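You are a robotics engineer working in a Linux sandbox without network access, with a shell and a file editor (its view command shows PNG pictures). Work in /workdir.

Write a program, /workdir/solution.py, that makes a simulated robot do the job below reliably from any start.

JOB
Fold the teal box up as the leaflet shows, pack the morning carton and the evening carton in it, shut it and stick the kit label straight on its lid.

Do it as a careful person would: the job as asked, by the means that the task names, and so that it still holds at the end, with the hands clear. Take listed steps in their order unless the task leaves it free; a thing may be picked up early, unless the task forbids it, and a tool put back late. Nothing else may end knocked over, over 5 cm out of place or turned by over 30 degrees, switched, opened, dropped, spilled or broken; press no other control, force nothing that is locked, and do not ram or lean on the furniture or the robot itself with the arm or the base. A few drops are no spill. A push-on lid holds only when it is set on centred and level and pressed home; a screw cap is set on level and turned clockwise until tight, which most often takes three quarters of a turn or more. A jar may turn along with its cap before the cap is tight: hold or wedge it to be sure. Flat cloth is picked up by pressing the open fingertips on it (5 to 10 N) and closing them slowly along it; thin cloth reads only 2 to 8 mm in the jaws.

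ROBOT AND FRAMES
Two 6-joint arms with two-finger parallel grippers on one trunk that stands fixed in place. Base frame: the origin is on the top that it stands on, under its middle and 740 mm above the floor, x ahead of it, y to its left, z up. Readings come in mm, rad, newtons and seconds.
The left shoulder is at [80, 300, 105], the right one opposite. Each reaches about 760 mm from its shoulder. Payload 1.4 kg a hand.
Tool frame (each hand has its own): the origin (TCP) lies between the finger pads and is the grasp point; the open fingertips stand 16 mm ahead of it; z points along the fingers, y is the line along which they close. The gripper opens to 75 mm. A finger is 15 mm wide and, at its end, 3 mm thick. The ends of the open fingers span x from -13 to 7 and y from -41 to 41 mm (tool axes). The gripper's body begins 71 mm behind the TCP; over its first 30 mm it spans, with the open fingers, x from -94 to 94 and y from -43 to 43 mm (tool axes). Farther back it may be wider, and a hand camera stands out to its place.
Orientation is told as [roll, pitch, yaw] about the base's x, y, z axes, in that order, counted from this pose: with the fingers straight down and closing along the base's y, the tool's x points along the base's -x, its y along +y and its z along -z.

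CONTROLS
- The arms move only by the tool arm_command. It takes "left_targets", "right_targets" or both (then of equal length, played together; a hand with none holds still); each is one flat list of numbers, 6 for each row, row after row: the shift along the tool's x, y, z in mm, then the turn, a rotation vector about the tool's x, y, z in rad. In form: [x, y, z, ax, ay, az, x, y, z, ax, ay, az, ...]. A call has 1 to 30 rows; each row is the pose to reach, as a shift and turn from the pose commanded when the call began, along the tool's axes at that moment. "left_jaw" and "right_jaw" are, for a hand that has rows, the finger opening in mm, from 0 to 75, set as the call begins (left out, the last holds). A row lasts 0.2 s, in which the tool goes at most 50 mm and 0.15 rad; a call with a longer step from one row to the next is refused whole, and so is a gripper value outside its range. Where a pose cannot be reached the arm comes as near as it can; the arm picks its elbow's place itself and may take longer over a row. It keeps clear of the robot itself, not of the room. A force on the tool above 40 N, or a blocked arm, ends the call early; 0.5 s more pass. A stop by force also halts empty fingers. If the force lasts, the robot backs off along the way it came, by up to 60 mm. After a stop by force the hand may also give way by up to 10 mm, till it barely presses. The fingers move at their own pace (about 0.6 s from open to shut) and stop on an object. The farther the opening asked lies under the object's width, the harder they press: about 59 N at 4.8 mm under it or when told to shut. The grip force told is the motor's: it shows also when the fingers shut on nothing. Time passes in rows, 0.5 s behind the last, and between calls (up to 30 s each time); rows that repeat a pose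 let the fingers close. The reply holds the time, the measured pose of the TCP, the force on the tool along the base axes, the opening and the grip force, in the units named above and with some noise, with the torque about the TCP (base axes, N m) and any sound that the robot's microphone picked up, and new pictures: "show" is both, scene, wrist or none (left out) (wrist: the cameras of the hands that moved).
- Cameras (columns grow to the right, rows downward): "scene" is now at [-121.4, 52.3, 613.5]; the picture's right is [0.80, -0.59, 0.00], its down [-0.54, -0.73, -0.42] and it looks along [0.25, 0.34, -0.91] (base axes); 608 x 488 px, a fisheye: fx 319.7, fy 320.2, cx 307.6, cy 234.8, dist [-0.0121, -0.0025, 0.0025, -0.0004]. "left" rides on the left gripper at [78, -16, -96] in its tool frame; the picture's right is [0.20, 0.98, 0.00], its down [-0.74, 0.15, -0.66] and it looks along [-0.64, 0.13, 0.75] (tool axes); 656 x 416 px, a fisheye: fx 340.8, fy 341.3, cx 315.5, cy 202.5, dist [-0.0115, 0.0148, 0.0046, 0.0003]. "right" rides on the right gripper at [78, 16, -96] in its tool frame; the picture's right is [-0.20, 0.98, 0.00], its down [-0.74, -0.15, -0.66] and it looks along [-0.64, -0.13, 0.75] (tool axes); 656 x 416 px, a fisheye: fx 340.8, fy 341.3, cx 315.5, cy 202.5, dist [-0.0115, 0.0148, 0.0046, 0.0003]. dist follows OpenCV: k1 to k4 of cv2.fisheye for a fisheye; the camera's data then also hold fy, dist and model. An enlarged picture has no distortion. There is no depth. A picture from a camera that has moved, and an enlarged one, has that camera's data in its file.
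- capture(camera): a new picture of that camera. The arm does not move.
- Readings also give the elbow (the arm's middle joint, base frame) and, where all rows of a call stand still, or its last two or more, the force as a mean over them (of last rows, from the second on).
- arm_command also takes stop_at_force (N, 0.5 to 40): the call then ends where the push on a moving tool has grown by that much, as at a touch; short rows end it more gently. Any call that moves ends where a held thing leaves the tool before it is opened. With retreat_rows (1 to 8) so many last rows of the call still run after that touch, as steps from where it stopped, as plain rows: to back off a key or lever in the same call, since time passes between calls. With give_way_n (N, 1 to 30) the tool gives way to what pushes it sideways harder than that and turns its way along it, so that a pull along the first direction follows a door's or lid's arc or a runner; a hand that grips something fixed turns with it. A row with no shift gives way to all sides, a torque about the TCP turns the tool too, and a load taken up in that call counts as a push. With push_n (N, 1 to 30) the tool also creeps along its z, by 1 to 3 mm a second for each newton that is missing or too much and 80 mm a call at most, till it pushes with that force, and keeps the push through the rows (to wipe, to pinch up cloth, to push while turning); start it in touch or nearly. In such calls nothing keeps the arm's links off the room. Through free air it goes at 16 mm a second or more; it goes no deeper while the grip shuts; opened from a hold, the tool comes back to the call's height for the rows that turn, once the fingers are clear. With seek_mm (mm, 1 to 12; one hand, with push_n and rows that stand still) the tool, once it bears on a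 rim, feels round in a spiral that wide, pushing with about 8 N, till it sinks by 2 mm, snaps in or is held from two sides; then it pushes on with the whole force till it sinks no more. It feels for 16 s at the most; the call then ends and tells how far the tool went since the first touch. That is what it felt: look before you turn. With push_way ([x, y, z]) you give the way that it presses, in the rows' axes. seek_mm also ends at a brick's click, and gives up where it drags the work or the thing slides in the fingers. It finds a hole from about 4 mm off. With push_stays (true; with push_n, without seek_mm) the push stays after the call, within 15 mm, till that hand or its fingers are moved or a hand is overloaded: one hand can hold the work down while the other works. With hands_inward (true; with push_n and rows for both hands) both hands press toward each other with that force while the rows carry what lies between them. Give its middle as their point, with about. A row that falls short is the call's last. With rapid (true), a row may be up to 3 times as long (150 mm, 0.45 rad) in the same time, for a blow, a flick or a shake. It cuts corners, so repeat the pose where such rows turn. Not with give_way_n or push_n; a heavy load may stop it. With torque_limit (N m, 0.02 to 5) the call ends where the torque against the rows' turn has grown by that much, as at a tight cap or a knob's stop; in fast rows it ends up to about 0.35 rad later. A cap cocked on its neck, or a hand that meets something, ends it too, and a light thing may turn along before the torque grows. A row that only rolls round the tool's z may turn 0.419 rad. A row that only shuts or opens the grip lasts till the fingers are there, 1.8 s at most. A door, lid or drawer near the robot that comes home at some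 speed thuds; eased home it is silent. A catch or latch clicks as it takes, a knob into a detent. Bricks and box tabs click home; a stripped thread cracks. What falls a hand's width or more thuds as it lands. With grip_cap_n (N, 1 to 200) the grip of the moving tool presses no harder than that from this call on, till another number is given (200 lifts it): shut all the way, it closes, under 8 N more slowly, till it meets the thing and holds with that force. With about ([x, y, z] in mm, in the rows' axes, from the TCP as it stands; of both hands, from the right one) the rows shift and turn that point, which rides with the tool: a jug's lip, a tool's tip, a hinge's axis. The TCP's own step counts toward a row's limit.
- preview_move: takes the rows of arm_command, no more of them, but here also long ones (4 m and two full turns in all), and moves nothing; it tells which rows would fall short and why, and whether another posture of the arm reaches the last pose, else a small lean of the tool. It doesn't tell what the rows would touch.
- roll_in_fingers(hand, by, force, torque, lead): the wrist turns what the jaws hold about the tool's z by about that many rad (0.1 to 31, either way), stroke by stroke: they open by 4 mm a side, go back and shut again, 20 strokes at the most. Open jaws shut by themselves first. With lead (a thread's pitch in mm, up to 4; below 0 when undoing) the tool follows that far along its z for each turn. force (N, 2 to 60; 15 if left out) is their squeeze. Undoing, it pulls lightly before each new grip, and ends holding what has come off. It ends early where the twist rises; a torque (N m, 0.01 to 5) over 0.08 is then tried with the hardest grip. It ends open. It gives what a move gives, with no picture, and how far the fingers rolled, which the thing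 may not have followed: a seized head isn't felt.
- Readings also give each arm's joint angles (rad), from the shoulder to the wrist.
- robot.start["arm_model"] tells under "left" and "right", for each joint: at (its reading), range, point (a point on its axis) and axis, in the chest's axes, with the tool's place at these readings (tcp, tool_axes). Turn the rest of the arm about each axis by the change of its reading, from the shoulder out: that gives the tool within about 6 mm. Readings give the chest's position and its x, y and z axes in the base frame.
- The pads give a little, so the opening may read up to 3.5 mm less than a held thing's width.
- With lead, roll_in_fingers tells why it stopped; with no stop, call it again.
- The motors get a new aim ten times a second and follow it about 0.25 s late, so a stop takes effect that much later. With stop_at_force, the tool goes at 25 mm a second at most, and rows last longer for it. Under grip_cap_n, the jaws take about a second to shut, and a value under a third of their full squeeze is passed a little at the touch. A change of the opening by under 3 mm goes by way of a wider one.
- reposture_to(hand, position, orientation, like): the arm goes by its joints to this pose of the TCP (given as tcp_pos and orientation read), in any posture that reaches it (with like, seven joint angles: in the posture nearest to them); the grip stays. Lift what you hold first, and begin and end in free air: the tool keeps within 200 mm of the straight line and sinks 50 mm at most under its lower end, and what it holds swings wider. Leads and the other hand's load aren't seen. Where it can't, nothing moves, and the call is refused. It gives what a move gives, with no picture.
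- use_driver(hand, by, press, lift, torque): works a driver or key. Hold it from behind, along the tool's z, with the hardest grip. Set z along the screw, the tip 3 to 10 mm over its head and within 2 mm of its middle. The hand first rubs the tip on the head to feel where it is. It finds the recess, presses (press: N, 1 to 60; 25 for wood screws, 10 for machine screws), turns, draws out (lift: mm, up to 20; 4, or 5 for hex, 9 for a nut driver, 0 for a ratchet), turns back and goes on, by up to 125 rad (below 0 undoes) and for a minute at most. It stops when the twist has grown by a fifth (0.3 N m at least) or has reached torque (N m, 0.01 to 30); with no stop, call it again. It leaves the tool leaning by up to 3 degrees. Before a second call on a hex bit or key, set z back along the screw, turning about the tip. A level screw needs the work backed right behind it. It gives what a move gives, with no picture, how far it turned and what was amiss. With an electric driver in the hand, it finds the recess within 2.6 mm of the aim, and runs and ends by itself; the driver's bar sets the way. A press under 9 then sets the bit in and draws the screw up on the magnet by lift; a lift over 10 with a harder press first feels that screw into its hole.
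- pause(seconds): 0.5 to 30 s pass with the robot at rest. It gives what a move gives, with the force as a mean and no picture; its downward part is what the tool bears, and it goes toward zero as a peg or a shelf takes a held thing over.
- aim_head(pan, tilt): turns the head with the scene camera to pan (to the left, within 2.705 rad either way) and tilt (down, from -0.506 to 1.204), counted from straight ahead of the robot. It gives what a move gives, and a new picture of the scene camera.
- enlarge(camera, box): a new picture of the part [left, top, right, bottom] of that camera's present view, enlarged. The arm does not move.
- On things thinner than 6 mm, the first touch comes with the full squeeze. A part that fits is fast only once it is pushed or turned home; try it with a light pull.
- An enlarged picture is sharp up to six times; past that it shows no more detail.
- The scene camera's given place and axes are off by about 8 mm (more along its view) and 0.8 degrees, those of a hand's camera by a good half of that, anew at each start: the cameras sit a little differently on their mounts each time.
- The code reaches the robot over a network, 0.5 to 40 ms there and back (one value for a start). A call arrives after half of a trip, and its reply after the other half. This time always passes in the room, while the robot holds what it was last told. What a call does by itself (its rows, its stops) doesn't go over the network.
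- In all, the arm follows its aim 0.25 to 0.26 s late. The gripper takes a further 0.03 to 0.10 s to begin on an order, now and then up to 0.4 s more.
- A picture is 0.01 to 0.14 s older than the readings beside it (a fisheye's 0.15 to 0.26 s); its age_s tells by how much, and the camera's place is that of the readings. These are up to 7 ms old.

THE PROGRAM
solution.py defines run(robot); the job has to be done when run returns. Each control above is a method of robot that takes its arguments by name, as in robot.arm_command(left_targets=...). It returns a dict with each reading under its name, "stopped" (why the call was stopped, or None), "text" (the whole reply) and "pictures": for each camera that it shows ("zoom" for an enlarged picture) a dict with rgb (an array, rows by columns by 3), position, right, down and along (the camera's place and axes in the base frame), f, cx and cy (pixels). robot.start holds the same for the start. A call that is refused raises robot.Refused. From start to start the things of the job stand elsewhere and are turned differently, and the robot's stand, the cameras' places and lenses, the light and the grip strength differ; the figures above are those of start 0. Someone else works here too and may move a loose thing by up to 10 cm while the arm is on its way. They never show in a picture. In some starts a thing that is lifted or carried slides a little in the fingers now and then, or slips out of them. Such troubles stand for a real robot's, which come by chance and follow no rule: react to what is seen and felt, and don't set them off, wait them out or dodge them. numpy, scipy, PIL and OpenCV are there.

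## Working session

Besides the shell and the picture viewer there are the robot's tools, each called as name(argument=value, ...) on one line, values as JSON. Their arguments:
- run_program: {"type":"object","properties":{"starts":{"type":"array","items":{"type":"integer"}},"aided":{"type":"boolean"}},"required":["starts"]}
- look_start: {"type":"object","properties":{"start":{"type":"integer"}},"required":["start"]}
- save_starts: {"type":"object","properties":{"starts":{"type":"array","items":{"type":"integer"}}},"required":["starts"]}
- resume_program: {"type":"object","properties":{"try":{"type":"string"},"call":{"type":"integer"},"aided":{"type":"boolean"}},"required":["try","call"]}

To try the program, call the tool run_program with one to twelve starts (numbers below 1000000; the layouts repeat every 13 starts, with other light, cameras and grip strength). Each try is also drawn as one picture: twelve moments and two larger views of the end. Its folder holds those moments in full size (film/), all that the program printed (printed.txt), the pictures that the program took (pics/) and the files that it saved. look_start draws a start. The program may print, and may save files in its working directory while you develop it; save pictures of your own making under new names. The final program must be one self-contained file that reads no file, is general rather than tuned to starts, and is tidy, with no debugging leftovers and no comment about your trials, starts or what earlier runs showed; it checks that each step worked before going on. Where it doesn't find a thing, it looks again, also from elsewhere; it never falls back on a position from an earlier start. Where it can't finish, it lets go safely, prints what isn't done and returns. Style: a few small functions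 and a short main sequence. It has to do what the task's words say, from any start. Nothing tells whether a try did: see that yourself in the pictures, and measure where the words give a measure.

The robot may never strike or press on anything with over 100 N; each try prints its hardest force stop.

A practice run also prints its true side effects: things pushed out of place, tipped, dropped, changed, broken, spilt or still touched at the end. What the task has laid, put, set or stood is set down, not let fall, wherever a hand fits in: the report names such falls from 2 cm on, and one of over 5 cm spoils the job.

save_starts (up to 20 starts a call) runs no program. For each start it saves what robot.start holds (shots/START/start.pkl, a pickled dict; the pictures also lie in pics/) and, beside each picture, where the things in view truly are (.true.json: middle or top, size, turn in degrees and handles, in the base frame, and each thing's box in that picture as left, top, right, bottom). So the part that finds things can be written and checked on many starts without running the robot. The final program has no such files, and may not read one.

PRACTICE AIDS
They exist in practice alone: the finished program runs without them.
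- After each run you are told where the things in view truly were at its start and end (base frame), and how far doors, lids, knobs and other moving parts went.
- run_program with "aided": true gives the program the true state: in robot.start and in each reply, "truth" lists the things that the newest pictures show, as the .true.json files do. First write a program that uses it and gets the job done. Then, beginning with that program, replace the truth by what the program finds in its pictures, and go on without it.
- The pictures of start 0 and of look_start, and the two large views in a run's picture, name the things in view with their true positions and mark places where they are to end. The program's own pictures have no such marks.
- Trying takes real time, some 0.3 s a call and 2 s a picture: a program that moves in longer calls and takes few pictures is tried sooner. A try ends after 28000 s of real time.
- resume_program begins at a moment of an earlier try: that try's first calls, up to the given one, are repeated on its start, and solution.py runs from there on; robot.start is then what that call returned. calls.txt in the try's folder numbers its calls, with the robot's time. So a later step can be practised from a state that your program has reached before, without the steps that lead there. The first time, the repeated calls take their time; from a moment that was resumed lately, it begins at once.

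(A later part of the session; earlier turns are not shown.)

```bash
cd /workdir/dev; cat kin.py box.py rig.py
```

```text
import numpy as np
from scipy.spatial.transform import Rotation

SIDE = {"left": 1.0, "right": -1.0}
DOWN = np.diag([-1.0, 1.0, -1.0])
UPPER_ARM, FOREARM, FOREARM_BEND = 264.0, np.hypot(245.0, 60.0), np.arctan2(60.0, 245.0)
WRIST, HAND, CRANK = 74.0, 166.3, 44.0
LOW = np.array([-2.0, -1.536, 0.6, -1.536, 0.035, -2.059])
HIGH = np.array([1.85, 2.059, 3.054, 1.536, 3.107, 2.059])


def turn(axis, angle):
    c, s = np.cos(angle), np.sin(angle)
    i, j = {"x": (1, 2), "y": (2, 0), "z": (0, 1)}[axis]
    T = np.eye(4)
    T[i, i], T[i, j], T[j, i], T[j, j] = c, -s, s, c
    return T


def shift(x=0.0, y=0.0, z=0.0):
    T = np.eye(4)
    T[:3, 3] = x, y, z
    return T


def frame(R, p):
    T = np.eye(4)
    T[:3, :3], T[:3, 3] = R, p
    return T


def inverse(T):
    return frame(T[:3, :3].T, -T[:3, :3].T @ T[:3, 3])


def carry(T, points):
    return np.asarray(points, float) @ T[:3, :3].T + T[:3, 3]


def unit(v):
    v = np.asarray(v, float)
    return v / np.linalg.norm(v, axis=-1, keepdims=True)


def to_row(T):
    return np.r_[T[:3, 3], Rotation.from_matrix(T[:3, :3]).as_rotvec()]


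def from_row(row):
    return frame(Rotation.from_rotvec(row[3:6]).as_matrix(), row[:3])


def links(hand, q):
    """Frames of shoulder, elbow, wrist, hand root and tool at the joint angles q."""
    s = SIDE[hand]
    shoulder = shift(60, 300 * s, 105) @ turn("z", -s * q[0]) @ shift(20) @ turn("y", q[1])
    elbow = shoulder @ shift(z=UPPER_ARM) @ turn("y", q[2] - np.pi / 2)
    wrist = elbow @ shift(245, 0, 60) @ turn("y", q[3])
    root = wrist @ shift(WRIST) @ turn("z", s * (q[4] - np.pi / 2))
    tool = root @ turn("x", -s * q[5]) @ shift(HAND, 0, -CRANK) @ turn("y", np.pi / 2)
    return shoulder, elbow, wrist, root, tool


def forward(hand, q):
    return links(hand, q)[-1]


def joints(hand, T):
    """Joint angles that put the tool at T, whether or not they lie within their ranges."""
    s = SIDE[hand]
    root = carry(T, [-CRANK, 0, -HAND]) - [60, 300 * s, 105]
    heading = np.arctan2(root[1], root[0])
    R = turn("z", -heading)[:3, :3] @ T[:3, :3]
    swing, pitch = np.arcsin(np.clip(R[1, 2], -1, 1)), np.arctan2(-R[2, 2], R[0, 2])
    out = np.hypot(root[0], root[1]) - 20 - WRIST * np.cos(pitch)
    up = root[2] + WRIST * np.sin(pitch)
    bend = np.arccos(np.clip((out**2 + up**2 - UPPER_ARM**2 - FOREARM**2) / (2 * UPPER_ARM * FOREARM), -1, 1))
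    lean = np.arctan2(out, up) - np.arctan2(FOREARM * np.sin(bend), UPPER_ARM + FOREARM * np.cos(bend))
    elbow = bend + FOREARM_BEND
    x = ((turn("y", pitch) @ turn("z", swing))[:3, :3].T @ R)[:, 0]
    return np.array([-s * heading, lean, elbow, pitch - lean - elbow + np.pi / 2, np.pi / 2 + s * swing, -s * np.arctan2(x[1], -x[2])])


def margin(hand, T):
    q = joints(hand, T)
    return min((q - LOW).min(), (HIGH - q).min())


def rpy_pose(p, rpy):
    return frame(Rotation.from_euler("xyz", rpy).as_matrix() @ DOWN, p)


def pose_rpy(T):
    return Rotation.from_matrix(T[:3, :3] @ DOWN).as_euler("xyz")


def aim(p, z, x):
    """Pose at p with the fingers along z and the camera's side as near to x as may be."""
    z = unit(z)
    y = unit(np.cross(z, x))
    return frame(np.c_[np.cross(y, z), y, z], p)


def between(A, B, step=20.0, swing=0.1, least=1):
    """Poses on the straight way from A (left out) to B."""
    row = to_row(inverse(A) @ B)
    n = int(np.ceil(max(np.linalg.norm(row[:3]) / step, np.linalg.norm(row[3:]) / swing, least, 1)))
    return [A @ from_row(row * (i + 1) / n) for i in range(n)]


def jacobian(hand, q, point):
    """How a point that rides with the tool moves and how the tool turns with each joint."""
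    s = SIDE[hand]
    shoulder, elbow, wrist, root, _ = links(hand, q)
    axes = np.array([[0, 0, -s], shoulder[:3, 1], elbow[:3, 1], wrist[:3, 1], s * root[:3, 2], -s * root[:3, 0]])
    pivots = np.array([[60, 300 * s, 0]] + [F[:3, 3] for F in (shoulder, elbow, wrist, root, root)])
    return np.c_[np.cross(axes, point - pivots), axes].T
from kin import *

CARD = 3.0
# Panels of the flat blank: parent, direction from the crease, distance of the crease, corners counter-clockwise.
# The box's x points to its right, its y to the lid. Middle panels give their right half alone.
MIDDLE_PANELS = {
    "base": (None, (0, 1), 0, [(88.2, -51.5), (88.2, 51.5)]),
    "front": ("base", (0, -1), 51.5, [(85, -110.3), (85, -51.5)]),
    "back": ("base", (0, 1), 51.5, [(85, 51.5), (85, 110.5)]),
    "lid": ("back", (0, 1), 110.5, [(76.6, 110.5), (76.6, 210)]),
    "tuck": ("lid", (0, 1), 210, [(72.8, 210), (72.8, 242.5), (71.2, 250), (66.8, 256.4), (60.4, 260.7), (52.8, 262.3)]),
}
SIDE_PANELS = {
    "outer": ("base", 88.2, [(88.2, -53), (147.3, -53), (147.3, 53), (88.2, 53)]),
    "top": ("outer", 147.3, [(147.3, -49), (154.1, -48.6), (154.1, 48.6), (147.3, 49)]),
    "inner": ("top", 154.1, [(154.1, -48.6), (210.5, -45.7), (210.5, 45.7), (154.1, 48.6)]),
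    "front ear": ("front", 85, [(85, -108), (107, -106.7), (131.1, -92.5), (131.1, -58.5), (127.5, -54.8), (85, -54.8)]),
    "back ear": ("back", 85, [(85, 54.8), (127.5, 54.8), (131.1, 58.5), (131.1, 92.5), (107, 106.7), (85, 108)]),
    "wing": ("lid", 76.6, [(76.6, 112.5), (84, 113.3), (92, 117), (102, 124), (111, 133), (120, 144), (127, 155.3),
                           (127, 186), (76.6, 203.5)]),
}


def list_panels():
    panels = {name: (parent, way, at, half + [(-x, y) for x, y in half[::-1]])
              for name, (parent, way, at, half) in MIDDLE_PANELS.items()}
    for side, s in (("right", 1), ("left", -1)):
        for name, (parent, at, corners) in SIDE_PANELS.items():
            parent = f"{side} {parent}" if parent in SIDE_PANELS else parent
            panels[f"{side} {name}"] = (parent, (s, 0), at, [(s * x, y) for x, y in corners[::s]])
    return panels


def list_rims(step=5.0):
    """Points along all panels' edges: the panel's number, the point and the edge's direction."""
    rims = []
    for number, (*_, corners) in enumerate(PANELS.values()):
        ring = np.c_[corners, np.zeros(len(corners))]
        for a, b in zip(ring, np.roll(ring, -1, 0)):
            n = max(1, int(np.linalg.norm(b - a) / step))
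            rims += [(number, a + t * (b - a), unit(b - a) * (t > 0)) for t in np.r_[0, (np.arange(n) + 0.5) / n]]
    return [np.array(column) for column in zip(*rims)]


PANELS = list_panels()
RIM_PANEL, RIM_POINT, RIM_WAY = list_rims()


def panel_frames(folds):
    """Where each panel's flat coordinates have gone, given the creases' angles in degrees."""
    frames = {}
    for name, (parent, (dx, dy), at, _) in PANELS.items():
        crease, angle = shift(dx * at, dy * at, CARD / 2), np.radians(folds.get(name, 0))
        bend = turn("x", dy * angle) if dy else turn("y", -dx * angle)
        frames[name] = frames.get(parent, np.eye(4)) @ crease @ bend @ inverse(crease)
    return frames


def folded(folds, panels, points):
    frames = np.array(list(panel_frames(folds).values()))[panels]
    return np.einsum("nij,nj->ni", frames[:, :3, :3], points) + frames[:, :3, 3]


def place(x, y, yaw):
    return shift(x, y) @ turn("z", yaw)


def place_of(T):
    return np.array([T[0, 3], T[1, 3], np.arctan2(T[1, 0], T[0, 0])])
from cal import *

FRICTION = np.array([0.003, 0.0105, 0.010, 0.005, 0.007, 0.006])
STIFFNESS = np.array([80.0, 80.0, 80.0, 10.0, 10.0, 10.0])
PARKED = np.array([-0.3, -0.3, 1.75, 1.1, 1.57, 0.0])
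UPRIGHT = aim([0, 0, 0], [0, 0, -1], [0, -1, 0])
TIP, CORNER = (0.5, 0.0, 16.0), (5.8, 0.0, 16.0)
# Balls that cover fingers, wrist, camera, gripper and arm: link, middle and radius.
BALLS = [(4, (-18, 0, -28), 26), (3, (0, 0, 0), 44), (2, (74, 0, 62), 44), (2, (15, 0, 20), 50), (4, (87, -18, -108), 21),
         (4, (-44, 0, -115), 36), *((4, (x, y, -74), 29) for x in (-77, -11) for y in (-25, 25)),
         *((1, (x, 0, 60), 40) for x in (60, 105, 150, 195)), (1, (0, 0, 0), 55), (0, (0, 0, 205), 42)]


class Trouble(Exception):
    pass


class Slip(Trouble):
    pass


def balls(hand, q, jaw=None):
    """The balls' middles and radii; given the jaw's opening, with two more round the fingertips."""
    frames, tips = links(hand, q), [] if jaw is None else [(4, (-3, s * jaw / 2, 3), 14) for s in (1, -1)]
    return np.array([[*carry(frames[i], np.multiply(c, [1, SIDE[hand], 1])), r] for i, c, r in BALLS + tips])


def gap(a, b):
    return (np.linalg.norm(a[:, None, :3] - b[:, :3], axis=2) - a[:, None, 3] - b[:, 3]).min()


def post_gap(a, posts):
    aside = np.linalg.norm(a[:, None, :2] - posts[:, :2], axis=2) - posts[:, 2]
    return (np.maximum(aside, a[:, None, 2] - posts[:, 3]) - a[:, None, 3]).min()


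class Arm:
    """One arm, led through stations: true poses, each with the force that the fingertips are to exert there."""

    def __init__(self, rig, hand):
        self.rig, self.hand, self.side, self.errors = rig, hand, -SIDE[hand], ERROR_MEAN
        self.hear(rig.state)
        self.restart(self.read, lost=True)

    def restart(self, sent, lost):
        self.sent, self.wanted, self.lost = sent, joints(self.hand, sent), lost
        self.drag, self.push = np.zeros(6), np.zeros(3)

    def hear(self, state):
        self.read = rpy_pose(state[self.hand + "_tcp_pos"], state[self.hand + "_orientation"])
        self.q, self.width = joints(self.hand, self.read), state[self.hand + "_gripper_width"]

    @property
    def other(self):
        return self.rig.arms["left" if self.hand == "right" else "right"]

    @property
    def strain(self):
        return joints(self.hand, self.sent) - FRICTION * self.drag - self.q

    @property
    def pose(self):
        torques = gravity_torques(self.hand, self.q) - (STIFFNESS * self.strain)[1:5]
        return true_pose(self.hand, self.errors, self.q, torques)

    @property
    def goal(self):
        return true_pose(self.hand, self.errors, self.wanted)

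    @property
    def felt(self):
        """The force that the fingertips exert, told by how far the soft joints give way."""
        levers = 1e-3 * jacobian(self.hand, self.q, carry(self.read, TIP))[:3] / (STIFFNESS * FRICTION)
        return np.linalg.lstsq(levers.T, self.strain / FRICTION, rcond=None)[0]

    def at(self, where, stance, point=TIP, push=(0, 0, 0), box=None):
        """A station in the box's frame, mirrored so that x points to this hand's own side.

        The stance gives in degrees the hand's lean outward, its lean to the front and its spin from the front outward.
        """
        mirror, (out, front, spin) = np.array([self.side, 1, 1]), np.radians(stance)
        T = shift(*mirror * where) @ turn("y", self.side * out) @ turn("x", front) @ turn("z", self.side * spin)
        box = self.rig.box if box is None else box
        return box @ T @ UPRIGHT @ shift(*-mirror[[1, 0, 2]] * point), box[:3, :3] @ (mirror * push)

    def where(self, point=TIP, pose=None):
        mirror = np.array([self.side, 1, 1])
        return mirror * carry(inverse(self.rig.box) @ (self.pose if pose is None else pose), mirror[[1, 0, 2]] * point)

    def lag(self, station):
        """How far the fingers have given way sideways from a station, in the axes that stations are given in."""
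        behind = (inverse(self.pose) @ station[0])[:2, 3]
        return [self.side, 1, 1] * (self.rig.box[:3, :3].T @ self.pose[:3, :2] @ behind)

    def room(self, T):
        """Millimetres by which a pose keeps clear of the joints' limits, the robot's own body and the things about."""
        return min(200 * (margin(self.hand, T) - 0.05), post_gap(balls(self.hand, joints(self.hand, T)), self.rig.posts()))

    def solve(self, T):
        q = joints(self.hand, T)
        for _ in range(4):
            q = joints(self.hand, T @ inverse(true_pose(self.hand, self.errors, q)) @ forward(self.hand, q))
        return np.clip(q, LOW + 0.03, HIGH - 0.03)

    def rows(self, path):
        """Rows that lead by as much as the joints' friction and the force will hold the arm back."""
        begin, rows = inverse(self.sent), []
        for T, push in path:
            q = self.solve(T)
            self.drag = np.clip(self.drag + 3 * (q - self.wanted) / FRICTION, -1, 1)
            lead = 1e-3 * push @ jacobian(self.hand, q, carry(forward(self.hand, q), TIP))[:3] / STIFFNESS
            self.wanted, self.push, self.last = q, push, (T, push)
            self.sent = forward(self.hand, np.clip(q + lead + FRICTION * self.drag, LOW + 0.015, HIGH - 0.015))
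            rows += to_row(begin @ self.sent).tolist()
        return rows

    def way(self, stations, step=25.0):
        path = [(self.goal, self.push)]
        for station in stations:
            T, push = station if isinstance(station, tuple) else (station, np.zeros(3))
            last, pushed = path[-1]
            poses = between(last, T, step, 0.085, np.linalg.norm(push - pushed) / 2.5)
            path += [(P, pushed + (push - pushed) * (i + 1) / len(poses)) for i, P in enumerate(poses)]
        return path[1:]

    def move(self, *stations, jaw=None, step=25.0, rest=0, **options):
        path = self.way(stations, step)
        self.rig.play({self: path + path[-1:] * rest}, jaw, **options)

    def rise(self, height, **options):
        self.move(self.goal, shift(z=height) @ self.goal, **options)

    def route(self, end):
        """Joint angles by which the arm gets to the end with the most room, straight or by way of two more postures."""
        about = [balls(self.other.hand, self.other.q, self.other.width)]
        if self.rig.box is not None:
            about.append(np.pad(carry(self.rig.box, folded(self.rig.folds, RIM_PANEL, RIM_POINT)[::3]), [(0, 0), (0, 1)]))
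        about, posts, chance = np.concatenate(about), self.rig.posts(), np.random.default_rng(0)

        def room(q):
            hand = balls(self.hand, q, self.width)
            reach = carry(turn("z", SIDE[self.hand] * q[0]) @ shift(-60, -300 * SIDE[self.hand]), hand[1, :3])[0]
            return min(gap(hand, about), post_gap(hand, posts), reach - 90)

        def shortfall(stops):
            way = np.concatenate([np.linspace(a, b, 3 + int(8 * np.abs(b - a).max()))[1:] for a, b in zip(stops, stops[1:])])
            needed = np.minimum((np.abs(way[:, None] - stops[[0, -1]]).max(2) * 40 + ends).min(1), 25)
            return np.linalg.norm(np.maximum(needed - [room(q) for q in way], 0), 4)

        stops, ends = np.linspace(self.wanted, end, 4), [room(self.wanted) - 3, room(end) - 3]
        least, spare = shortfall(stops), np.array([0.1, 0.1, 0.1, 0.1, 0.5, 0.1])
        for size in np.resize([0.1, 0.2, 0.4], 300):
            if least < 3:
                break
            change = size * (chance.normal(0, 0.6, 6) + chance.uniform(0, 2, 6) * (PARKED - stops[1:3].mean(0)))
            other = stops.copy()
            other[1:3] = np.clip(stops[1:3] + chance.uniform(0, 1, (2, 1)) * change, LOW + spare, HIGH - spare)
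            if (short := shortfall(other)) < least:
                stops, least = other, short
        if least > 25:
            raise Trouble(f"the {self.hand} arm finds no free way")
        return stops

    def travel(self, station, jaw=None):
        """Goes through free air to a station, joint by joint."""
        if self.lost:
            T = shift(z=5) @ self.read
            self.rig.call("reposture_to", hand=self.hand, position=T[:3, 3].tolist(), orientation=pose_rpy(T).tolist())
            self.restart(T, lost=False)
        stops, path = self.route(self.solve(station[0] if isinstance(station, tuple) else station)), []
        for a, b in zip(stops, stops[1:]):
            fine = [forward(self.hand, q) for q in np.linspace(a, b, 13)]
            steps = np.array([to_row(inverse(A) @ B) for A, B in zip(fine, fine[1:])]).reshape(-1, 2, 3)
            n = int(12 * (np.linalg.norm(steps, axis=2) / [36, 0.095]).max()) + 2
            path += [(true_pose(self.hand, self.errors, q), np.zeros(3)) for q in np.linspace(a, b, n)[1:]]
        self.rig.play({self: path}, jaw)

    def park(self):
        self.travel(forward(self.hand, PARKED))

    def look(self):
        self.rig.call("pause", seconds=0.5)
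        view = View(self.rig.robot.capture(camera=self.hand)["pictures"][self.hand])
        view.pose = self.pose @ mount(self.hand) @ from_row(self.errors[16:])
        return view


class Rig:
    """The robot, and what is known of the box and of the things about it."""

    def __init__(self, robot):
        self.robot, self.state = robot, robot.start
        self.arms = {hand: Arm(self, hand) for hand in SIDE}
        self.box, self.folds, self.things, self.clicked = None, {}, {}, False

    def call(self, control, **arguments):
        self.state = getattr(self.robot, control)(**arguments)
        self.clicked |= "click" in self.state["text"]
        for arm in self.arms.values():
            arm.hear(self.state)
        return self.state

    def posts(self):
        """Upright cylinders round the table, the robot's fixed parts and the things: x, y, radius and height."""
        fixed = [(0, 0, 2000, 0), (60, 300, 78, 180), (60, -300, 78, 180), (0, 0, 35, 900), (0, 0, 55, 50)]
        return np.array(fixed + [(*T[:2, 3], *((80, 76) if name == "feeder" else (48, 18))) for name, T in self.things.items()])

    def play(self, paths, jaw=None, **options):
        n = max(len(path) for path in paths.values())
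        for i in range(0, n, 30):
            order = dict(options)
            for arm, path in paths.items():
                order[arm.hand + "_targets"] = arm.rows((path + path[-1:] * n)[i:min(i + 30, n)])
                if jaw is not None and i == 0:
                    order[arm.hand + "_jaw"] = float(jaw)
            self.call("arm_command", **order)
            if self.state["stopped"] or "out of reach" in self.state["text"]:
                for arm in self.arms.values():
                    arm.restart(arm.read, lost=True)
                why = self.state["stopped"] or "a pose was out of reach"
                raise Slip(why) if "left the tool" in why else Trouble(why)

    def together(self, stations, jaw=None, step=25.0):
        self.play({arm: arm.way(stations(arm), step) for arm in self.arms.values()}, jaw)
```

```bash
cd /workdir/dev; cat cal.py see.py lay.py
```

```text
from see import *

# Joint zeros, flex of joints 2 to 5 under gravity, pose of the arm's foot, pose of the camera on its mount.
ERROR_MEAN = np.array([0] * 6 + [0.0015, 0.001, 0.01, 0.02] + [0] * 12, float)
ERROR_SPREAD = np.array([0.025] * 6 + [0.001, 0.001, 0.005, 0.008] + [3, 3, 3, 0.02, 0.02, 1e-6] + [4, 4, 7] + [0.006] * 3)


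def mount(hand):
    s = SIDE[hand]
    return aim([78.3, -16.3 * s, -96.8], [-0.642, 0.134 * s, 0.755], [0.204 * s, 0.979, 0])


def gravity_torques(hand, q):
    """Rough load of the arm's own weight on joints 2 to 5, in N m."""
    frames = links(hand, q)
    centres = [carry(F, c) for F, c in zip(frames, ([0, 0, 132], [122, 0, 54], [55, 0, 0], [5, 0, 0], [-40, 0, -90]))]
    masses = np.array([1.5, 1.0, 0.47, 0.4, 0.7])
    torques = []
    for i, F in enumerate(frames[:4]):
        lever, axis = masses[i:] @ (centres[i:] - F[:3, 3]), F[:3, 1] if i < 3 else SIDE[hand] * F[:3, 2]
        torques.append(9.81e-3 * (lever[0] * axis[1] - lever[1] * axis[0]))
    return np.array(torques)


def true_pose(hand, errors, q, torques=None):
    torques = gravity_torques(hand, q) if torques is None else torques
    foot = shift(60, 300 * SIDE[hand], 64)
    bent = q + errors[:6] + np.r_[0, errors[6:10] * torques, 0]
    return foot @ from_row(errors[10:16]) @ inverse(foot) @ forward(hand, bent)


def fit_errors(sights, tips, blank):
    """Errors of both arms and the blank's place that explain what the hands saw, and what is left unexplained.

    sights: (hand, joints, camera pose in the blank's frame, weights); tips: (hand, view, fingertip pixels)
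    """
    loads, n = [gravity_torques(hand, q) for hand, q, *_ in sights], len(ERROR_MEAN)

    def unpack(v):
        errors = {hand: ERROR_MEAN + ERROR_SPREAD * v[i * n:(i + 1) * n] for i, hand in enumerate(SIDE)}
        return errors, blank @ place(*v[2 * n:] * [30, 30, 0.1])

    def misses(v):
        errors, B = unpack(v)
        mounts = {hand: mount(hand) @ from_row(errors[hand][16:]) for hand in SIDE}
        out = [v]
        for (hand, q, seen, weights), load in zip(sights, loads):
            camera = true_pose(hand, errors[hand], q, load) @ mounts[hand]
            out.append(weights @ to_row(inverse(B @ seen) @ camera) / 0.3)
        for hand, view, pixels in tips:
            out.append((view.pixels(TIP_MARKS, mounts[hand]) - pixels).ravel() / 0.7)
        return np.concatenate(out)

    fit = least_squares(misses, np.zeros(2 * n + 3), method="lm", ftol=1e-3)
    return *unpack(fit.x), fit.fun[len(fit.x):].std()
import cv2
import numpy as np
from scipy.ndimage import map_coordinates
from scipy.optimize import least_squares
from scipy.spatial.transform import Rotation
from box import *


class View:
    """A picture with its lens; points are given in the camera's own frame."""

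    def __init__(self, picture):
        self.data, self.rgb = picture, picture["rgb"]
        axes = np.array([picture["right"], picture["down"], picture["along"]]).T
        self.told = frame(Rotation.from_matrix(axes).as_matrix(), picture["position"])
        self.pose = self.told
        r, g, b = cv2.split(self.rgb.astype(np.float32))
        self.teal = cv2.GaussianBlur(np.minimum(g, b + 10) - r, (0, 0), 0.7)
        self.level = np.median(self.teal[self.teal > 25]) if (self.teal > 25).any() else 50.0

    def pixels(self, points, pose=None):
        d = carry(inverse(self.pose if pose is None else pose), points)
        p = self.data
        if p.get("model") == "fisheye":
            r = np.maximum(np.hypot(d[..., 0], d[..., 1]), 1e-9)
            angle = np.arctan2(r, d[..., 2])
            scale = angle * np.polyval([*p["dist"][::-1], 1], angle**2) / r
        else:
            scale = 1 / np.maximum(d[..., 2], 1e-6)
        return d[..., :2] * scale[..., None] * [p["f"], p.get("fy", p["f"])] + [p["cx"], p["cy"]]

    def plan(self, image, plane, xs, ys):
        """The image as it lies in the xy plane of a frame, rows along ys."""
        X, Y = np.meshgrid(xs, ys)
        uv = self.pixels(carry(plane, np.dstack([X, Y, 0 * X]))).astype(np.float32)
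        return cv2.remap(image, uv[..., 0], uv[..., 1], cv2.INTER_LINEAR)


def silhouette(view, camera, folds):
    """Rim points that outline the box for a camera given in the box's frame: panels, points, pixels, outward ways."""
    inside = np.array([carry(inverse(F), camera[:3, 3])[2] > 0 for F in panel_frames(folds).values()])
    points = RIM_POINT + np.outer(inside[RIM_PANEL], [0, 0, CARD])
    uv, ahead = (view.pixels(folded(folds, RIM_PANEL, points + d * RIM_WAY), camera) for d in (0, 0.5))
    covered = np.zeros(view.teal.shape, np.uint8)
    for number in range(len(PANELS)):
        cv2.fillPoly(covered, [np.round(np.clip(uv[RIM_PANEL == number], -9999, 9999)).astype(np.int32)], 1)
    out = unit((ahead - uv + 1e-9) @ [[0, 1], [-1, 0]])
    cover = [sum(map_coordinates(covered, (uv + s * d * out).T[::-1], order=0, cval=9) for d in (3, 6)) for s in (1, -1)]
    keep = (cover[0] + cover[1] == 2) & (cover[0] != 1) & RIM_WAY.any(1)
    return RIM_PANEL[keep], points[keep], uv[keep], (out * (1.0 - cover[0][:, None]))[keep]


def teal_edges(view, camera, folds, reach):
    """The silhouette's points for which the teal ends within reach: panels, points, found pixels, outward ways."""
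    panels, points, uv, out = silhouette(view, camera, folds)
    steps = np.arange(-reach - 3, reach + 3.01, 0.5)
    line = uv[:, None] + steps[None, :, None] * out[:, None]
    teal = map_coordinates(view.teal, [line[..., 1], line[..., 0]], order=1, cval=np.nan)
    drop = np.nan_to_num(teal[:, :-8] - teal[:, 8:], nan=-99) - 0.002 * view.level * np.abs(steps[4:-4])
    k = np.clip(drop.argmax(1), 2, len(steps) - 11)
    window = teal[np.arange(len(k))[:, None], k[:, None] + np.arange(-2, 11)]
    weight = np.clip(-np.diff(window), 0, None) ** 2
    at = steps[k] - 0.75 + 0.5 * (weight @ np.arange(12)) / (weight.sum(1) + 1e-9)
    found = (window[:, 0] - window[:, -1] > 0.5 * view.level) & np.isfinite(at)
    return panels[found], points[found], (uv + at[:, None] * out)[found], out[found]


def edge_misses(view, camera, folds, edges):
    panels, points, uv, out = edges
    return ((view.pixels(folded(folds, panels, points), camera) - uv) * out).sum(1)


def match_blank(view, guess, span, angles, cell=2.5):
    """Best place of the flat blank's shape in the view within span of a guess, and how well it fits."""
    n, m = int(290 / cell), int(span / cell)
    grid = np.arange(-n - m, n + m + 1) * cell
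    seen = view.plan((view.teal > 0.5 * view.level).astype(np.float32), guess @ shift(z=CARD), grid, grid)
    best = (-1.0, guess)
    for angle in angles:
        filled = np.zeros((2 * n + 1, 2 * n + 1), np.float32)
        corners = np.round(carry(turn("z", angle), RIM_POINT)[:, :2] / cell + n).astype(np.int32)
        for number in range(len(PANELS)):
            cv2.fillPoly(filled, [corners[RIM_PANEL == number]], 1)
        rim = filled - cv2.GaussianBlur(filled, (0, 0), 12 / cell)
        _, score, _, (i, j) = cv2.minMaxLoc(cv2.matchTemplate(seen, rim / (rim * filled).sum(), cv2.TM_CCORR))
        if score > best[0]:
            best = (score, guess @ shift((i - m) * cell, (j - m) * cell) @ turn("z", angle))
    return best[1], best[0]


def sight_blank(view, guess):
    """The camera's pose in the flat blank's frame with a weight matrix for its errors, or None."""
    camera = inverse(match_blank(view, guess, 60, np.radians(np.arange(-8, 9, 2)))[0]) @ view.pose
    for reach in (20, 14, 8, 4, 3):
        edges = teal_edges(view, camera, {}, reach)
        if len(edges[0]) < 50:
            return None

        def misses(row):
            return np.r_[edge_misses(view, camera @ from_row(row), {}, edges), 0.03 * row[:3], 6 * row[3:]]

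        fit = least_squares(misses, np.zeros(6), loss="cauchy", f_scale=reach / 6, x_scale=[1] * 3 + [0.004] * 3)
        camera = camera @ from_row(fit.x)
    good = np.abs(fit.fun[:-6]) < 1.0
    if good.sum() < 50 or good.mean() < 0.7:
        return None
    J = np.array([(misses(d) - misses(-d))[:-6][good] / (2 * d.sum()) for d in np.diag([0.1] * 3 + [5e-4] * 3)])
    return camera, np.linalg.cholesky(J @ J.T / good.sum() + 1e-9 * np.eye(6)).T


def fit_box(views, box, folds, loose, reaches=(16, 10, 5, 3)):
    """The box's place and the angles of its loose creases in the views, and how many edge points bear them out."""

    def unpack(v):
        return box @ place(*v[:3] * [15, 15, 0.1]), {**folds, **{n: folds[n] + 8 * d for n, d in zip(loose, v[3:])}}

    def misses(v):
        B, angles = unpack(v)
        return np.concatenate([v] + [edge_misses(w, inverse(B) @ w.pose, angles, e) for w, e in zip(views, edges)])

    v = np.zeros(3 + len(loose))
    for reach in reaches:
        B, angles = unpack(v)
        edges = [teal_edges(view, inverse(B) @ view.pose, angles, reach) for view in views]
        v = least_squares(misses, v, loss="cauchy", f_scale=reach / 5, ftol=1e-3).x
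    return *unpack(v), (np.abs(misses(v)[len(v):]) < 1.5).sum()


TIP_MARKS = np.array([[5.7, 38.3, 15.0], [5.7, -38.3, 15.0]])


def sight_fingertips(views, mount):
    """Pixels of the two open fingertips, which alone stay dark in all of a hand's views."""
    bright, tips = np.sort([view.rgb[..., 1] for view in views], 0)[-2].astype(np.float32), []
    for mark in TIP_MARKS:
        tip, root = views[0].pixels([mark, mark + [-4, 3 * np.sign(mark[1]), -35]], mount)
        u, v = np.round(tip).astype(int)
        patch = cv2.resize(bright[v - 45:v + 75, u - 60:u + 60], None, fx=4, fy=4, interpolation=cv2.INTER_CUBIC)
        dark = patch < (np.percentile(patch, 5) + np.percentile(patch[:100], 30)) / 2
        _, labels, stats, _ = cv2.connectedComponentsWithStats(dark.astype(np.uint8))
        rows, cols = np.nonzero(labels == 1 + stats[1:, cv2.CC_STAT_AREA].argmax())
        spots = (np.c_[cols, rows] - 1.5) / 4 + [u - 60, v - 45]
        ahead = spots @ unit(tip - root)
        tips.append(spots[ahead > ahead.max() - 1.5].mean(0))
    return np.array(tips)
from rig import *
from lab import note  # dev
import itertools

FACING = -np.pi / 2
# The middle and the mean radius of the flat blank's friction on the table.
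BALANCE, SPREAD = np.array([0.0, 50.0, 0.0]), 125.0
# Spots on the right half of its edge where a fingertip may push it, with the way inward.
EDGES = [(15, -110.3, 0, 1), (70, -110.3, 0, 1), (131, -78, -1, 0), (185, -47, 0, 1), (210.5, -28, -1, 0), (210.5, 28, -1, 0),
         (185, 47, 0, -1), (131, 78, -1, 0), (127, 170, -1, 0), (105, 194, -0.33, -0.94), (73, 230, -1, 0), (30, 262, 0, -1)]


def crowding(rig, B, spare):
    """How badly the flat blank at B would be in the way of the other things."""
    rim = carry(B, RIM_POINT[::4])[:, :2]
    cost = 5 * max(0, rim[:, 0].max() + 15 - rig.wall_ahead) + 5 * max(0, rig.wall_behind + 15 - rim[:, 0].min())
    for x, y, radius, height in rig.posts()[5:]:
        cost += height / 9 * max(0, radius + spare - np.linalg.norm(rim - [x, y], axis=1).min())
    return cost


def working_place(rig):
    """The freest place for the flat blank between the arms, with its lid pointing away from the robot."""
    places = [place(x, y, FACING) for x in np.arange(min(rig.edge - 90, 240), 90, -10) for y in np.arange(-300, 301, 10)]
    return min(places, key=lambda B: crowding(rig, B, 25) - 0.6 * B[0, 3] + 0.3 * abs(B[1, 3]))


def pushes():
    """The ways to push the flat blank: the spot on its edge, the direction and how the blank then moves, step by step."""
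    for (x, y, dx, dy), s, slant in itertools.product(EDGES, (1, -1), (-0.3, 0, 0.3)):
        spot, way = np.array([s * x, y, 0.0]), carry(turn("z", slant), [s * dx, dy, 0])
        spin = np.cross(spot - BALANCE, way) / (SPREAD**2 + np.sum((spot - BALANCE) ** 2))
        step = shift(*spot + 8 * way) @ turn("z", 8 * spin[2]) @ shift(*-spot)
        yield spot, way, [np.linalg.matrix_power(step, n) for n in range(26)]


def pushing_pose(arm, spot, way, places):
    """The pose in the blank's frame with which the arm's trailing fingertips can follow it through the places."""
    across, best = np.cross(way, [0, 0, 1]), (10, None)
    for trail, lean, camera in itertools.product((0.15, 0.4), (-0.6, -0.3, 0, 0.3, 0.6), (across, -across, way)):
        T = aim(spot, lean * across - trail * way - [0, 0, 1], camera)
        T = T @ shift(5 if T[2, 0] > 0 else -5.8, 0, -16.3)
        if min(margin(arm.hand, shift(z=z) @ B @ T) for B in (places[0], places[-1]) for z in (0, 40)) > 0.1:
            room = min(arm.room(B @ T) for B in places[::4] + places[-1:])
            best = max(best, (room, T), key=lambda option: option[0])
    return best[1]


def plan_push(rig, goal):
    """The push that brings the blank nearest to the goal: arm, pose and direction in the blank's frame, places passed."""

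    def cost(B):
        off = np.linalg.norm(carry(B, BALANCE) - carry(goal, BALANCE))
        return np.hypot(0.8 * off, 150 * place_of(inverse(goal) @ B)[2]) + 0.3 * off + risk(B)

    def risk(B):
        return crowding(rig, B, 8) + 4 * max(0, carry(B, BALANCE)[0] + 30 - rig.edge)

    options = []
    for spot, way, steps in pushes():
        places = [rig.box @ step for step in steps]
        worst = np.maximum.accumulate([risk(B) for B in places])
        options += [(cost(places[n]) + 2 * (worst[n] - worst[0]), spot, way, places[:n + 1]) for n in range(1, len(places))]
    for _, spot, way, places in sorted(options, key=lambda option: option[0]):
        for arm in sorted(rig.arms.values(), key=lambda arm: arm.side * carry(rig.box, spot)[1]):
            if (T := pushing_pose(arm, spot, way, [rig.box @ shift(*-20 * way)] + places)) is not None:
                return arm, T, way, places
    raise Trouble("the flat box lies out of reach")


def push_blank(rig, goal):
    arm, T, way, places = plan_push(rig, goal)
    poses = [places[0] @ shift(*-16 * way) @ T] + [B @ shift(*-2 * way) @ T for B in places]
    # Beyond the table's edge the card droops, so the fingertips go lower there.
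    poses = [shift(z=-np.clip(0.4 * (P[0, 3] - rig.edge - 15), 0, 10)) @ P for P in poses]
    arm.travel(shift(z=40) @ poses[0], jaw=1)
    arm.move(shift(z=8) @ poses[0], *[(P, np.array([0, 0, -0.8])) for P in poses], step=9)
    note(rig, f"pushed {len(places)} {place_of(places[-1]) * [1, 1, 57.3]}", arm)  # dev
    arm.move(shift(z=12) @ places[-1] @ shift(*-6 * way) @ T, shift(z=40) @ places[-1] @ T)
    rig.box = places[-1]
    arm.park()


def lay_out(rig):
    """Pushes the flat blank to the working place."""
    for _ in range(20):
        survey(rig)
        goal = working_place(rig)
        if (np.abs(place_of(inverse(goal) @ rig.box)) < [16, 12, 0.07]).all():
            return
        push_blank(rig, goal)
    raise Trouble("the flat box could not be brought between the arms")


def viewpoints(arm, middle, count):
    """Widely differing poses about a point, from each of which the hand's camera sees much of the flat blank."""
    chance, rim = np.random.default_rng(0), carry(arm.rig.box, RIM_POINT)

    def draw(roll):
        p = middle + chance.uniform([-130, -130, 30], [110, 130, 100]) + [0, 60 * SIDE[arm.hand], 0]
        away = unit((p - [60, 300 * SIDE[arm.hand], 0]) * [1, 1, 0])
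        lean = chance.uniform(-0.1, 0.8) * away + chance.uniform(-0.4, 0.4) * np.cross(away, [0, 0, 1])
        return aim(p, lean - [0, 0, 1], -away) @ turn("z", roll + chance.uniform(-0.3, 0.3))

    def merit(T):
        camera = T @ mount(arm.hand)
        rays = unit(carry(inverse(camera), rim))
        seen = (rays[:, 2] > 0.6) & (np.abs(rays[:, 1] + 0.15) < 0.4)
        return (seen * unit(camera[:3, 3] - rim)[:, 2]).sum() + 20 * min(arm.room(T) - 28, 0)

    return [max((draw(roll) for _ in range(30)), key=merit) for roll in np.linspace(-1.5, 1.5, count)]


def calibrate(rig):
    """Learns both arms' errors and the blank's exact place from the hands' views of it."""
    sights, tips = [], []
    for arm in rig.arms.values():
        seen = []
        for T in viewpoints(arm, working_place(rig)[:3, 3], 11):
            if arm.room(T) < 20:
                continue
            arm.travel(T, jaw=75)
            view = arm.look()
            if sight := sight_blank(view, rig.box):
                sights.append((arm.hand, arm.q, *sight))
            seen.append(view)
        tips.append((arm.hand, seen[0], sight_fingertips(seen, mount(arm.hand))))
        note(rig, f"sights {len(sights)} tips {len(seen)}")  # dev
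        arm.park()
    errors, rig.box, rest = fit_errors(sights, tips, rig.box)
    for hand, arm in rig.arms.items():
        arm.errors = errors[hand]
    note(rig, f"calibrated {rest:.2f}", box=True)  # dev


from lab import survey  # dev
```

```bash
cd /workdir/dev; cat fold.py side.py
```

```text
from lay import *
from lab import zoom, head, thing, tplace, angles  # dev

X, Y, Z = np.eye(3)
OPEN = 75.0


def locate(rig):
    if not rig.fake:
        head(rig)
        rig.box = rig.gauge @ tplace(thing(rig.state))
        rig.folds.update({k: v for k, v in angles(rig.state).items() if abs(v) > 3})
    note(rig, "located", box=True)


def ray(flat, up, angle):
    """The direction of a panel that has turned by so many degrees from flat toward up."""
    return np.cos(np.radians(angle)) * flat + np.sin(np.radians(angle)) * up


def hold(arm, spot, force, stance=(35, 0, 90), brace=(0, 0), height=45):
    """Presses the card onto the table with the shut fingers, braced against the other hand's push."""
    def at(z, push=(0, 0, 0)):
        return arm.at((*spot, z), stance, CORNER, push)

    arm.travel(at(height), jaw=1)
    arm.move(at(20), at(12), at(7), at(CARD), at(CARD, -force * Z), at(CARD, (*brace, -force)))
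    note(arm.rig, "hold", arm, point=CORNER)  # dev


def poke(arm, hinge, flat, length, stance, finger, lift, push, top):
    """Bends a panel up from the table: one open finger presses against its cut edge and takes it along by friction."""
    point = (CORNER[0], finger * OPEN / 2, CORNER[2])

    def at(angle, shifted=(0, 0, 0), force=(0, 0, 0)):
        return arm.at(hinge + length * ray(flat, Z, angle) + shifted, stance, point, force)

    def lifting(angle, share=1):
        force = lift * min(1, angle / 10) * ray(flat, Z, angle + 90) - push * ray(flat, Z, angle)
        return at(angle, bitten, share * force)

    arm.travel(at(0, 7 * flat + 40 * Z), jaw=OPEN)
    for _ in range(3):
        arm.move(*[at(0, 7 * flat + z * Z) for z in (20, 10, 5, 2)], at(0, 7 * flat, -Z), at(0, 4 * flat, -Z - flat),
                 at(0, flat, -Z - 2 * flat), at(0, force=-1.5 * Z - push * flat), rest=1)
        bitten = arm.where(point, true_pose(arm.hand, arm.errors, arm.q)) - hinge - length * flat
        note(arm.rig, "bite", arm, point=point)  # dev
        arm.move(*[lifting(angle) for angle in np.r_[0:6:1.5, 6:top + 1:3]])
        stuck = np.dot(arm.felt, arm.push) > 0.6 * np.dot(arm.push, arm.push)
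        note(arm.rig, f"lifted {stuck}", arm, point=point)  # dev
        arm.move(*[lifting(top * (0.4 + 0.6 * share), share) for share in (0.8, 0.6, 0.4, 0.2, 0)], at(0.4 * top, 9 * flat))
        if stuck:
            arm.rise(25)
            return 0.6 * (top - 10)
    raise Trouble("the finger slips off the card's edge")


def sweep(arm, panel, along, length, stance, force, top, depth=13, dwell=9):
    """Folds a bent panel over: the shut fingers reach behind its edge and follow its arc, making up for their lag."""
    folds, (_, (dx, dy), distance, _) = arm.rig.folds, PANELS[panel]
    flat, start, lag = np.array([abs(dx), dy, 0]), folds.get(panel, 0), np.zeros(3)
    hinge = distance * flat + along * (X if dy else Y) + CARD / 2 * Z

    def at(angle, force=0, shifted=(0, 0, 0)):
        upright = max(angle, 90)
        where = hinge + length * ray(flat, Z, angle) - depth * ray(flat, Z, upright) - 4 * ray(flat, Z, upright + 90)
        way = ray(flat, Z, angle + 90) - 1.5 * max(0, np.cos(np.radians(angle))) ** 2 * ray(flat, Z, angle)
        return arm.at(where + shifted, stance(angle), CORNER, force * way)

    arm.travel(at(start, shifted=10 * flat + 35 * Z), jaw=1)
    arm.move(at(start, shifted=10 * flat), at(start), step=12)
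    for angles in np.array_split(np.linspace(start + 5, top, 16), 4):
        arm.move(*[at(angle, force * min(1, (angle - start) / 25), lag) for angle in angles], step=12)
        lag = np.clip(lag + arm.lag(at(angles[-1])), -15, 15)
        folds[panel] = angles[-1]  # dev
        note(arm.rig, f"swept {angles[-1]:.0f} {lag}", arm, point=CORNER)  # dev
    arm.rig.call("pause", seconds=dwell)
    note(arm.rig, "held", arm, point=CORNER)  # dev
    folds[panel] = max(start, 0.58 * top)
    arm.move(*[at(np.interp(share, [0, 1], [folds[panel] - 10, top]), share * force) for share in np.linspace(1, 0, 9)], step=16)
    arm.rise(35)
    note(arm.rig, "released")  # dev


def hinged(point, axis, angle):
    return shift(*point) @ turn(axis, np.radians(angle)) @ shift(*np.negative(point))


def bend_back(rig):
    worker, holder = rig.arms["right"], rig.arms["left"]
    hold(holder, (10, -10), 12, brace=(0, 1))
    hinge = np.array([95, 51.5, 0])
    if carry(rig.box, [0, 197, 0])[0] < rig.edge + 20:
        rig.folds["back"] = poke(worker, hinge, Y, 145.5, (20, -3.5, 90), -1, 1, 4, 27)
    sweep(worker, "back", 95, 145.5, lambda a: (35, -10 + 0.3 * a, 90), 1.1, 85, 18)
    holder.rise(30)
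    holder.park()
    locate(rig)


def bend_front(rig):
    """Tips the box onto its back, takes the front wall that then stands in the air and folds it against the table."""
    arm, back = rig.arms["right"], rig.folds["back"]

    def on_lid(angle, above=0):
        return arm.at((40, 51.5, 5 + above) + 85 * ray(Y, Z, angle), (25, 0, 90), CORNER)

    def on_wall(tilt, slope, above=0, box=rig.box):
        box = box @ hinged((0, 51.5, 0), "x", -tilt) @ hinged((0, -51.5, 1.5), "x", tilt + 90 - slope)
        return arm.at((30, -51.5, 34 + above), (30, 0, 90), CORNER, box=box)

    arm.travel(on_lid(back, 30), jaw=1)
    arm.move(*[on_lid(angle) for angle in np.linspace(back + 10, 12, 10)], step=12)
    note(rig, "tipped", arm)  # dev
    arm.move(on_lid(12, 130), on_wall(back, back + 17, 50), jaw=60)
    zoom(rig)  # dev
    arm.move(on_wall(back, back + 17), step=12)
    arm.move(on_wall(back, back + 17), jaw=0, rest=5, grip_cap_n=30)
    note(rig, "pinched", arm)  # dev
    zoom(rig)  # dev
    arm.move(*[on_wall(share * back, 100 + share * (back - 83)) for share in np.linspace(1, 0, 14)], rest=1)
    note(rig, "lowered", arm)  # dev
    zoom(rig)  # dev
    arm.move(on_wall(0, 75))
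    arm.move(on_wall(0, 75), jaw=40, rest=2)
    arm.move(on_wall(0, 75, 50))
    rig.folds["front"] = 54
    locate(rig)


def raise_back(rig):
    worker, holder = rig.arms["right"], rig.arms["left"]
    hold(holder, (120, 0), 13, (40, 0, 0), height=30)
    sweep(worker, "back", 100, 144, lambda a: (38, 8, 90), 1.3, 142, 20)
    holder.rise(40)
    locate(rig)


def raise_front(rig):
    worker, holder = rig.arms["right"], rig.arms["left"]
    hold(holder, (40, 12), 12, (35, 12, 90), (0, -1))
    sweep(worker, "front", 45, 58.8, lambda a: (35, 15 - 0.1 * a, 90), 3.8, 162)
    holder.rise(70)
    locate(rig)


def on_front(arm, slope=91, above=0, lifted=0, force=0):
    box = shift(z=lifted) @ arm.rig.box @ hinged((0, -51.5, 1.5), "x", 90 - slope)
    return arm.at((62, -51.5, 32 + above), (33 if arm.rig.folds.get(arm.hand + " outer", 0) < 20 else 20, 0, 90), CORNER, -force * Z, box)


def grip_front(arm):
    """Takes the front wall between the fingers, sets it upright and presses it onto the table."""
    slope = min(arm.rig.folds["front"] + 2, 90)
    arm.travel(on_front(arm, slope, 50), jaw=50)
    arm.move(on_front(arm, slope), step=14)
    arm.move(on_front(arm, slope), jaw=0, rest=5, grip_cap_n=40)
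    if arm.rig.folds["front"] < 60:
        arm.move(on_front(arm, 100, force=6))
        arm.rig.call("pause", seconds=8)
        note(arm.rig, "held", arm, point=CORNER)  # dev
    arm.move(on_front(arm), on_front(arm, force=8))
    arm.rig.folds["front"] = 90
    note(arm.rig, "gripped", arm, point=CORNER)  # dev


def fold_ear(arm, wall, stance, top=150):
    s, lag = PANELS[wall][1][1], np.zeros(3)
    hinge = np.array([85, s * 51.5, 34])
    leaning = hinged((0, s * 51.5, 1.5), "x", s * (arm.rig.folds[wall] - 90))

    def at(angle, force=0, shifted=(0, 0, 0)):
        way = ray(X, -s * Y, angle + 90)
        return arm.at(carry(leaning, hinge + 34 * ray(X, -s * Y, angle) - 8 * way) + shifted, stance(angle), TIP, force * way)

    arm.travel(at(-18, shifted=30 * X + 25 * Z), jaw=1)
    arm.move(at(-18, shifted=25 * X), at(-18), step=14)
    for angles in np.array_split(np.linspace(0, top, 12), 3):
        arm.move(*[at(angle, 1.3, lag) for angle in angles])
        lag = np.clip(lag + arm.lag(at(angles[-1])), -8, 8)
        arm.rig.folds[f"{arm.hand} {wall} ear"] = angles[-1]  # dev
        note(arm.rig, f"ear {angles[-1]:.0f}", arm)  # dev
    arm.rig.call("pause", seconds=5)
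    arm.rig.folds[f"{arm.hand} {wall} ear"] = 88
    arm.move(*[at(angle) for angle in (130, 110, 90, 70)], at(70, shifted=25 * X + 35 * Z))
    note(arm.rig, "released")  # dev


def ears(rig):
    worker, holder = rig.arms["right"], rig.arms["left"]
    worker.park()
    grip_front(holder)
    locate(rig)
    fold_ear(worker, "front", lambda a: (21, 0, 90))
    fold_ear(worker, "back", lambda a: (42, 30, np.interp(a, [70, 130], [0, 80])), 158)
from fold import *

BLADE = (-9.4, -6.5, -11.3)


def on_side(arm, above=0, force=0, box=None):
    return arm.at((85, 12, 26 + above), (0, 50, 0), TIP, -force * Z, box)


def grip_side(arm):
    arm.travel(on_side(arm, 60), jaw=34)
    arm.move(on_side(arm), step=14)
    arm.move(on_side(arm), jaw=0, rest=5, grip_cap_n=45)
    arm.move(on_side(arm, force=8))
    note(arm.rig, "clamped", arm)  # dev


def release_side(arm):
    arm.move(on_side(arm))
    arm.move(on_side(arm), jaw=30, rest=2)
    arm.move(on_side(arm, 60))


def behind_side(arm, angle, force=0, shifted=(0, 0, 0)):
    where = (88.2, -26, 1.5) + 104 * ray(X, Z, angle) + shifted
    return arm.at(where, (np.interp(angle, [20, 90], [42, 10]), angle / 3.5, (angle - 96) / 4), TIP, force * ray(X, Z, angle + 90))


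def astride(arm, depth, lean, jaw, push=(-1.5, 0, 0), angle=90):
    """The outer fingertip against the outer wall, so far below its top."""
    where = (89.7, -8, 1.5) + (59 - depth) * ray(X, Z, angle)
    return arm.at(where, (lean, 28, 0), (0.5, -jaw / 2, 16), push)


def roll_over(arm):
    """Pushes the outer wall upright and the inner one over its top, and ends with the fingers astride them."""
    def rolling(angle, jaw=0):
        way = ray(X, Z, angle + 90)
        return arm.at((88, -8, 60.6) + 46 * ray(X, Z, angle) - 4 * way, (12, 28, 0), (0.5, jaw / 2, 16), 1.4 * way - 0.3 * X)

    if arm.rig.folds.get(arm.hand + " inner", 0) < 30:
        arm.travel(behind_side(arm, 25, shifted=35 * X + 30 * Z), jaw=1)
        arm.move(*[behind_side(arm, angle, 0.7) for angle in np.linspace(25, 90, 8)])
        arm.move(*[rolling(angle) for angle in range(95, 150, 6)])
        arm.move(rolling(155, 20), rolling(160, 45), *[rolling(angle, 60) for angle in range(165, 190, 4)], jaw=60)
    else:
        arm.travel(astride(arm, -45, 45, 75, (0, 0, 0), 32), jaw=75)
        arm.move(*[astride(arm, 13, np.interp(angle, [45, 90], [45, 12]), 75, -0.5 * X, angle) for angle in range(30, 91, 10)])
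    arm.move(astride(arm, 13, 12, 46), astride(arm, 15, 12, 46), astride(arm, 18, 12, 46), jaw=46, rest=2)
    arm.rig.call("pause", seconds=9)
    note(arm.rig, "rolled", arm)  # dev


def seat_tab(arm):
    """Squeezes the two walls lightly and strokes down them, which sinks the tab into its slot, then presses it home."""
    def stroke(depth, force):
        return arm.at((85, -28 + 0.53 * depth, 60.6 - depth), (0, 28, 0), TIP, (0, 0.3 * force, -force))

    def on_top(height, force=0):
        return arm.at((80.5, -5, height), (66, 25, 0), (-4, -4.3, 2), (0.1 * force, 0, -force))

    rig = arm.rig
    rig.clicked = False
    rig.folds.update({f"{arm.hand} {panel}": 90 for panel in ("outer", "top", "inner")})
    arm.move(astride(arm, 26, 4, 46), astride(arm, 38, -3, 46, (-1, 0, -4)), step=8)
    for _ in range(3):
        try:
            arm.move(astride(arm, 38, -3, 36, (-0.5, 0, -2)), jaw=36, grip_cap_n=200)
            arm.move(*[astride(arm, 38, -2, jaw, -2 * Z) for jaw in (28, 20, 12)], *[stroke(38, force) for force in (2, 3, 5)],
                     *[stroke(depth, 7) for depth in range(41, 53, 2)], stroke(51, 4), jaw=8.9, grip_cap_n=25)
        except Slip:
            arm.other.move(arm.other.last)
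        note(rig, "stroked", arm)  # dev
        if rig.clicked:
            break
    arm.move(stroke(48, 0), jaw=30, rest=1)
    arm.rise(70)
    arm.travel(on_top(85), jaw=1)
    arm.move(on_top(70), on_top(63, 2), on_top(62, 14), step=5, rest=4)
    note(rig, "pressed", arm)  # dev
    arm.move(on_top(63), on_top(85))
    if not rig.clicked:
        raise Trouble(f"the {arm.hand} tab did not click into its slot")
```

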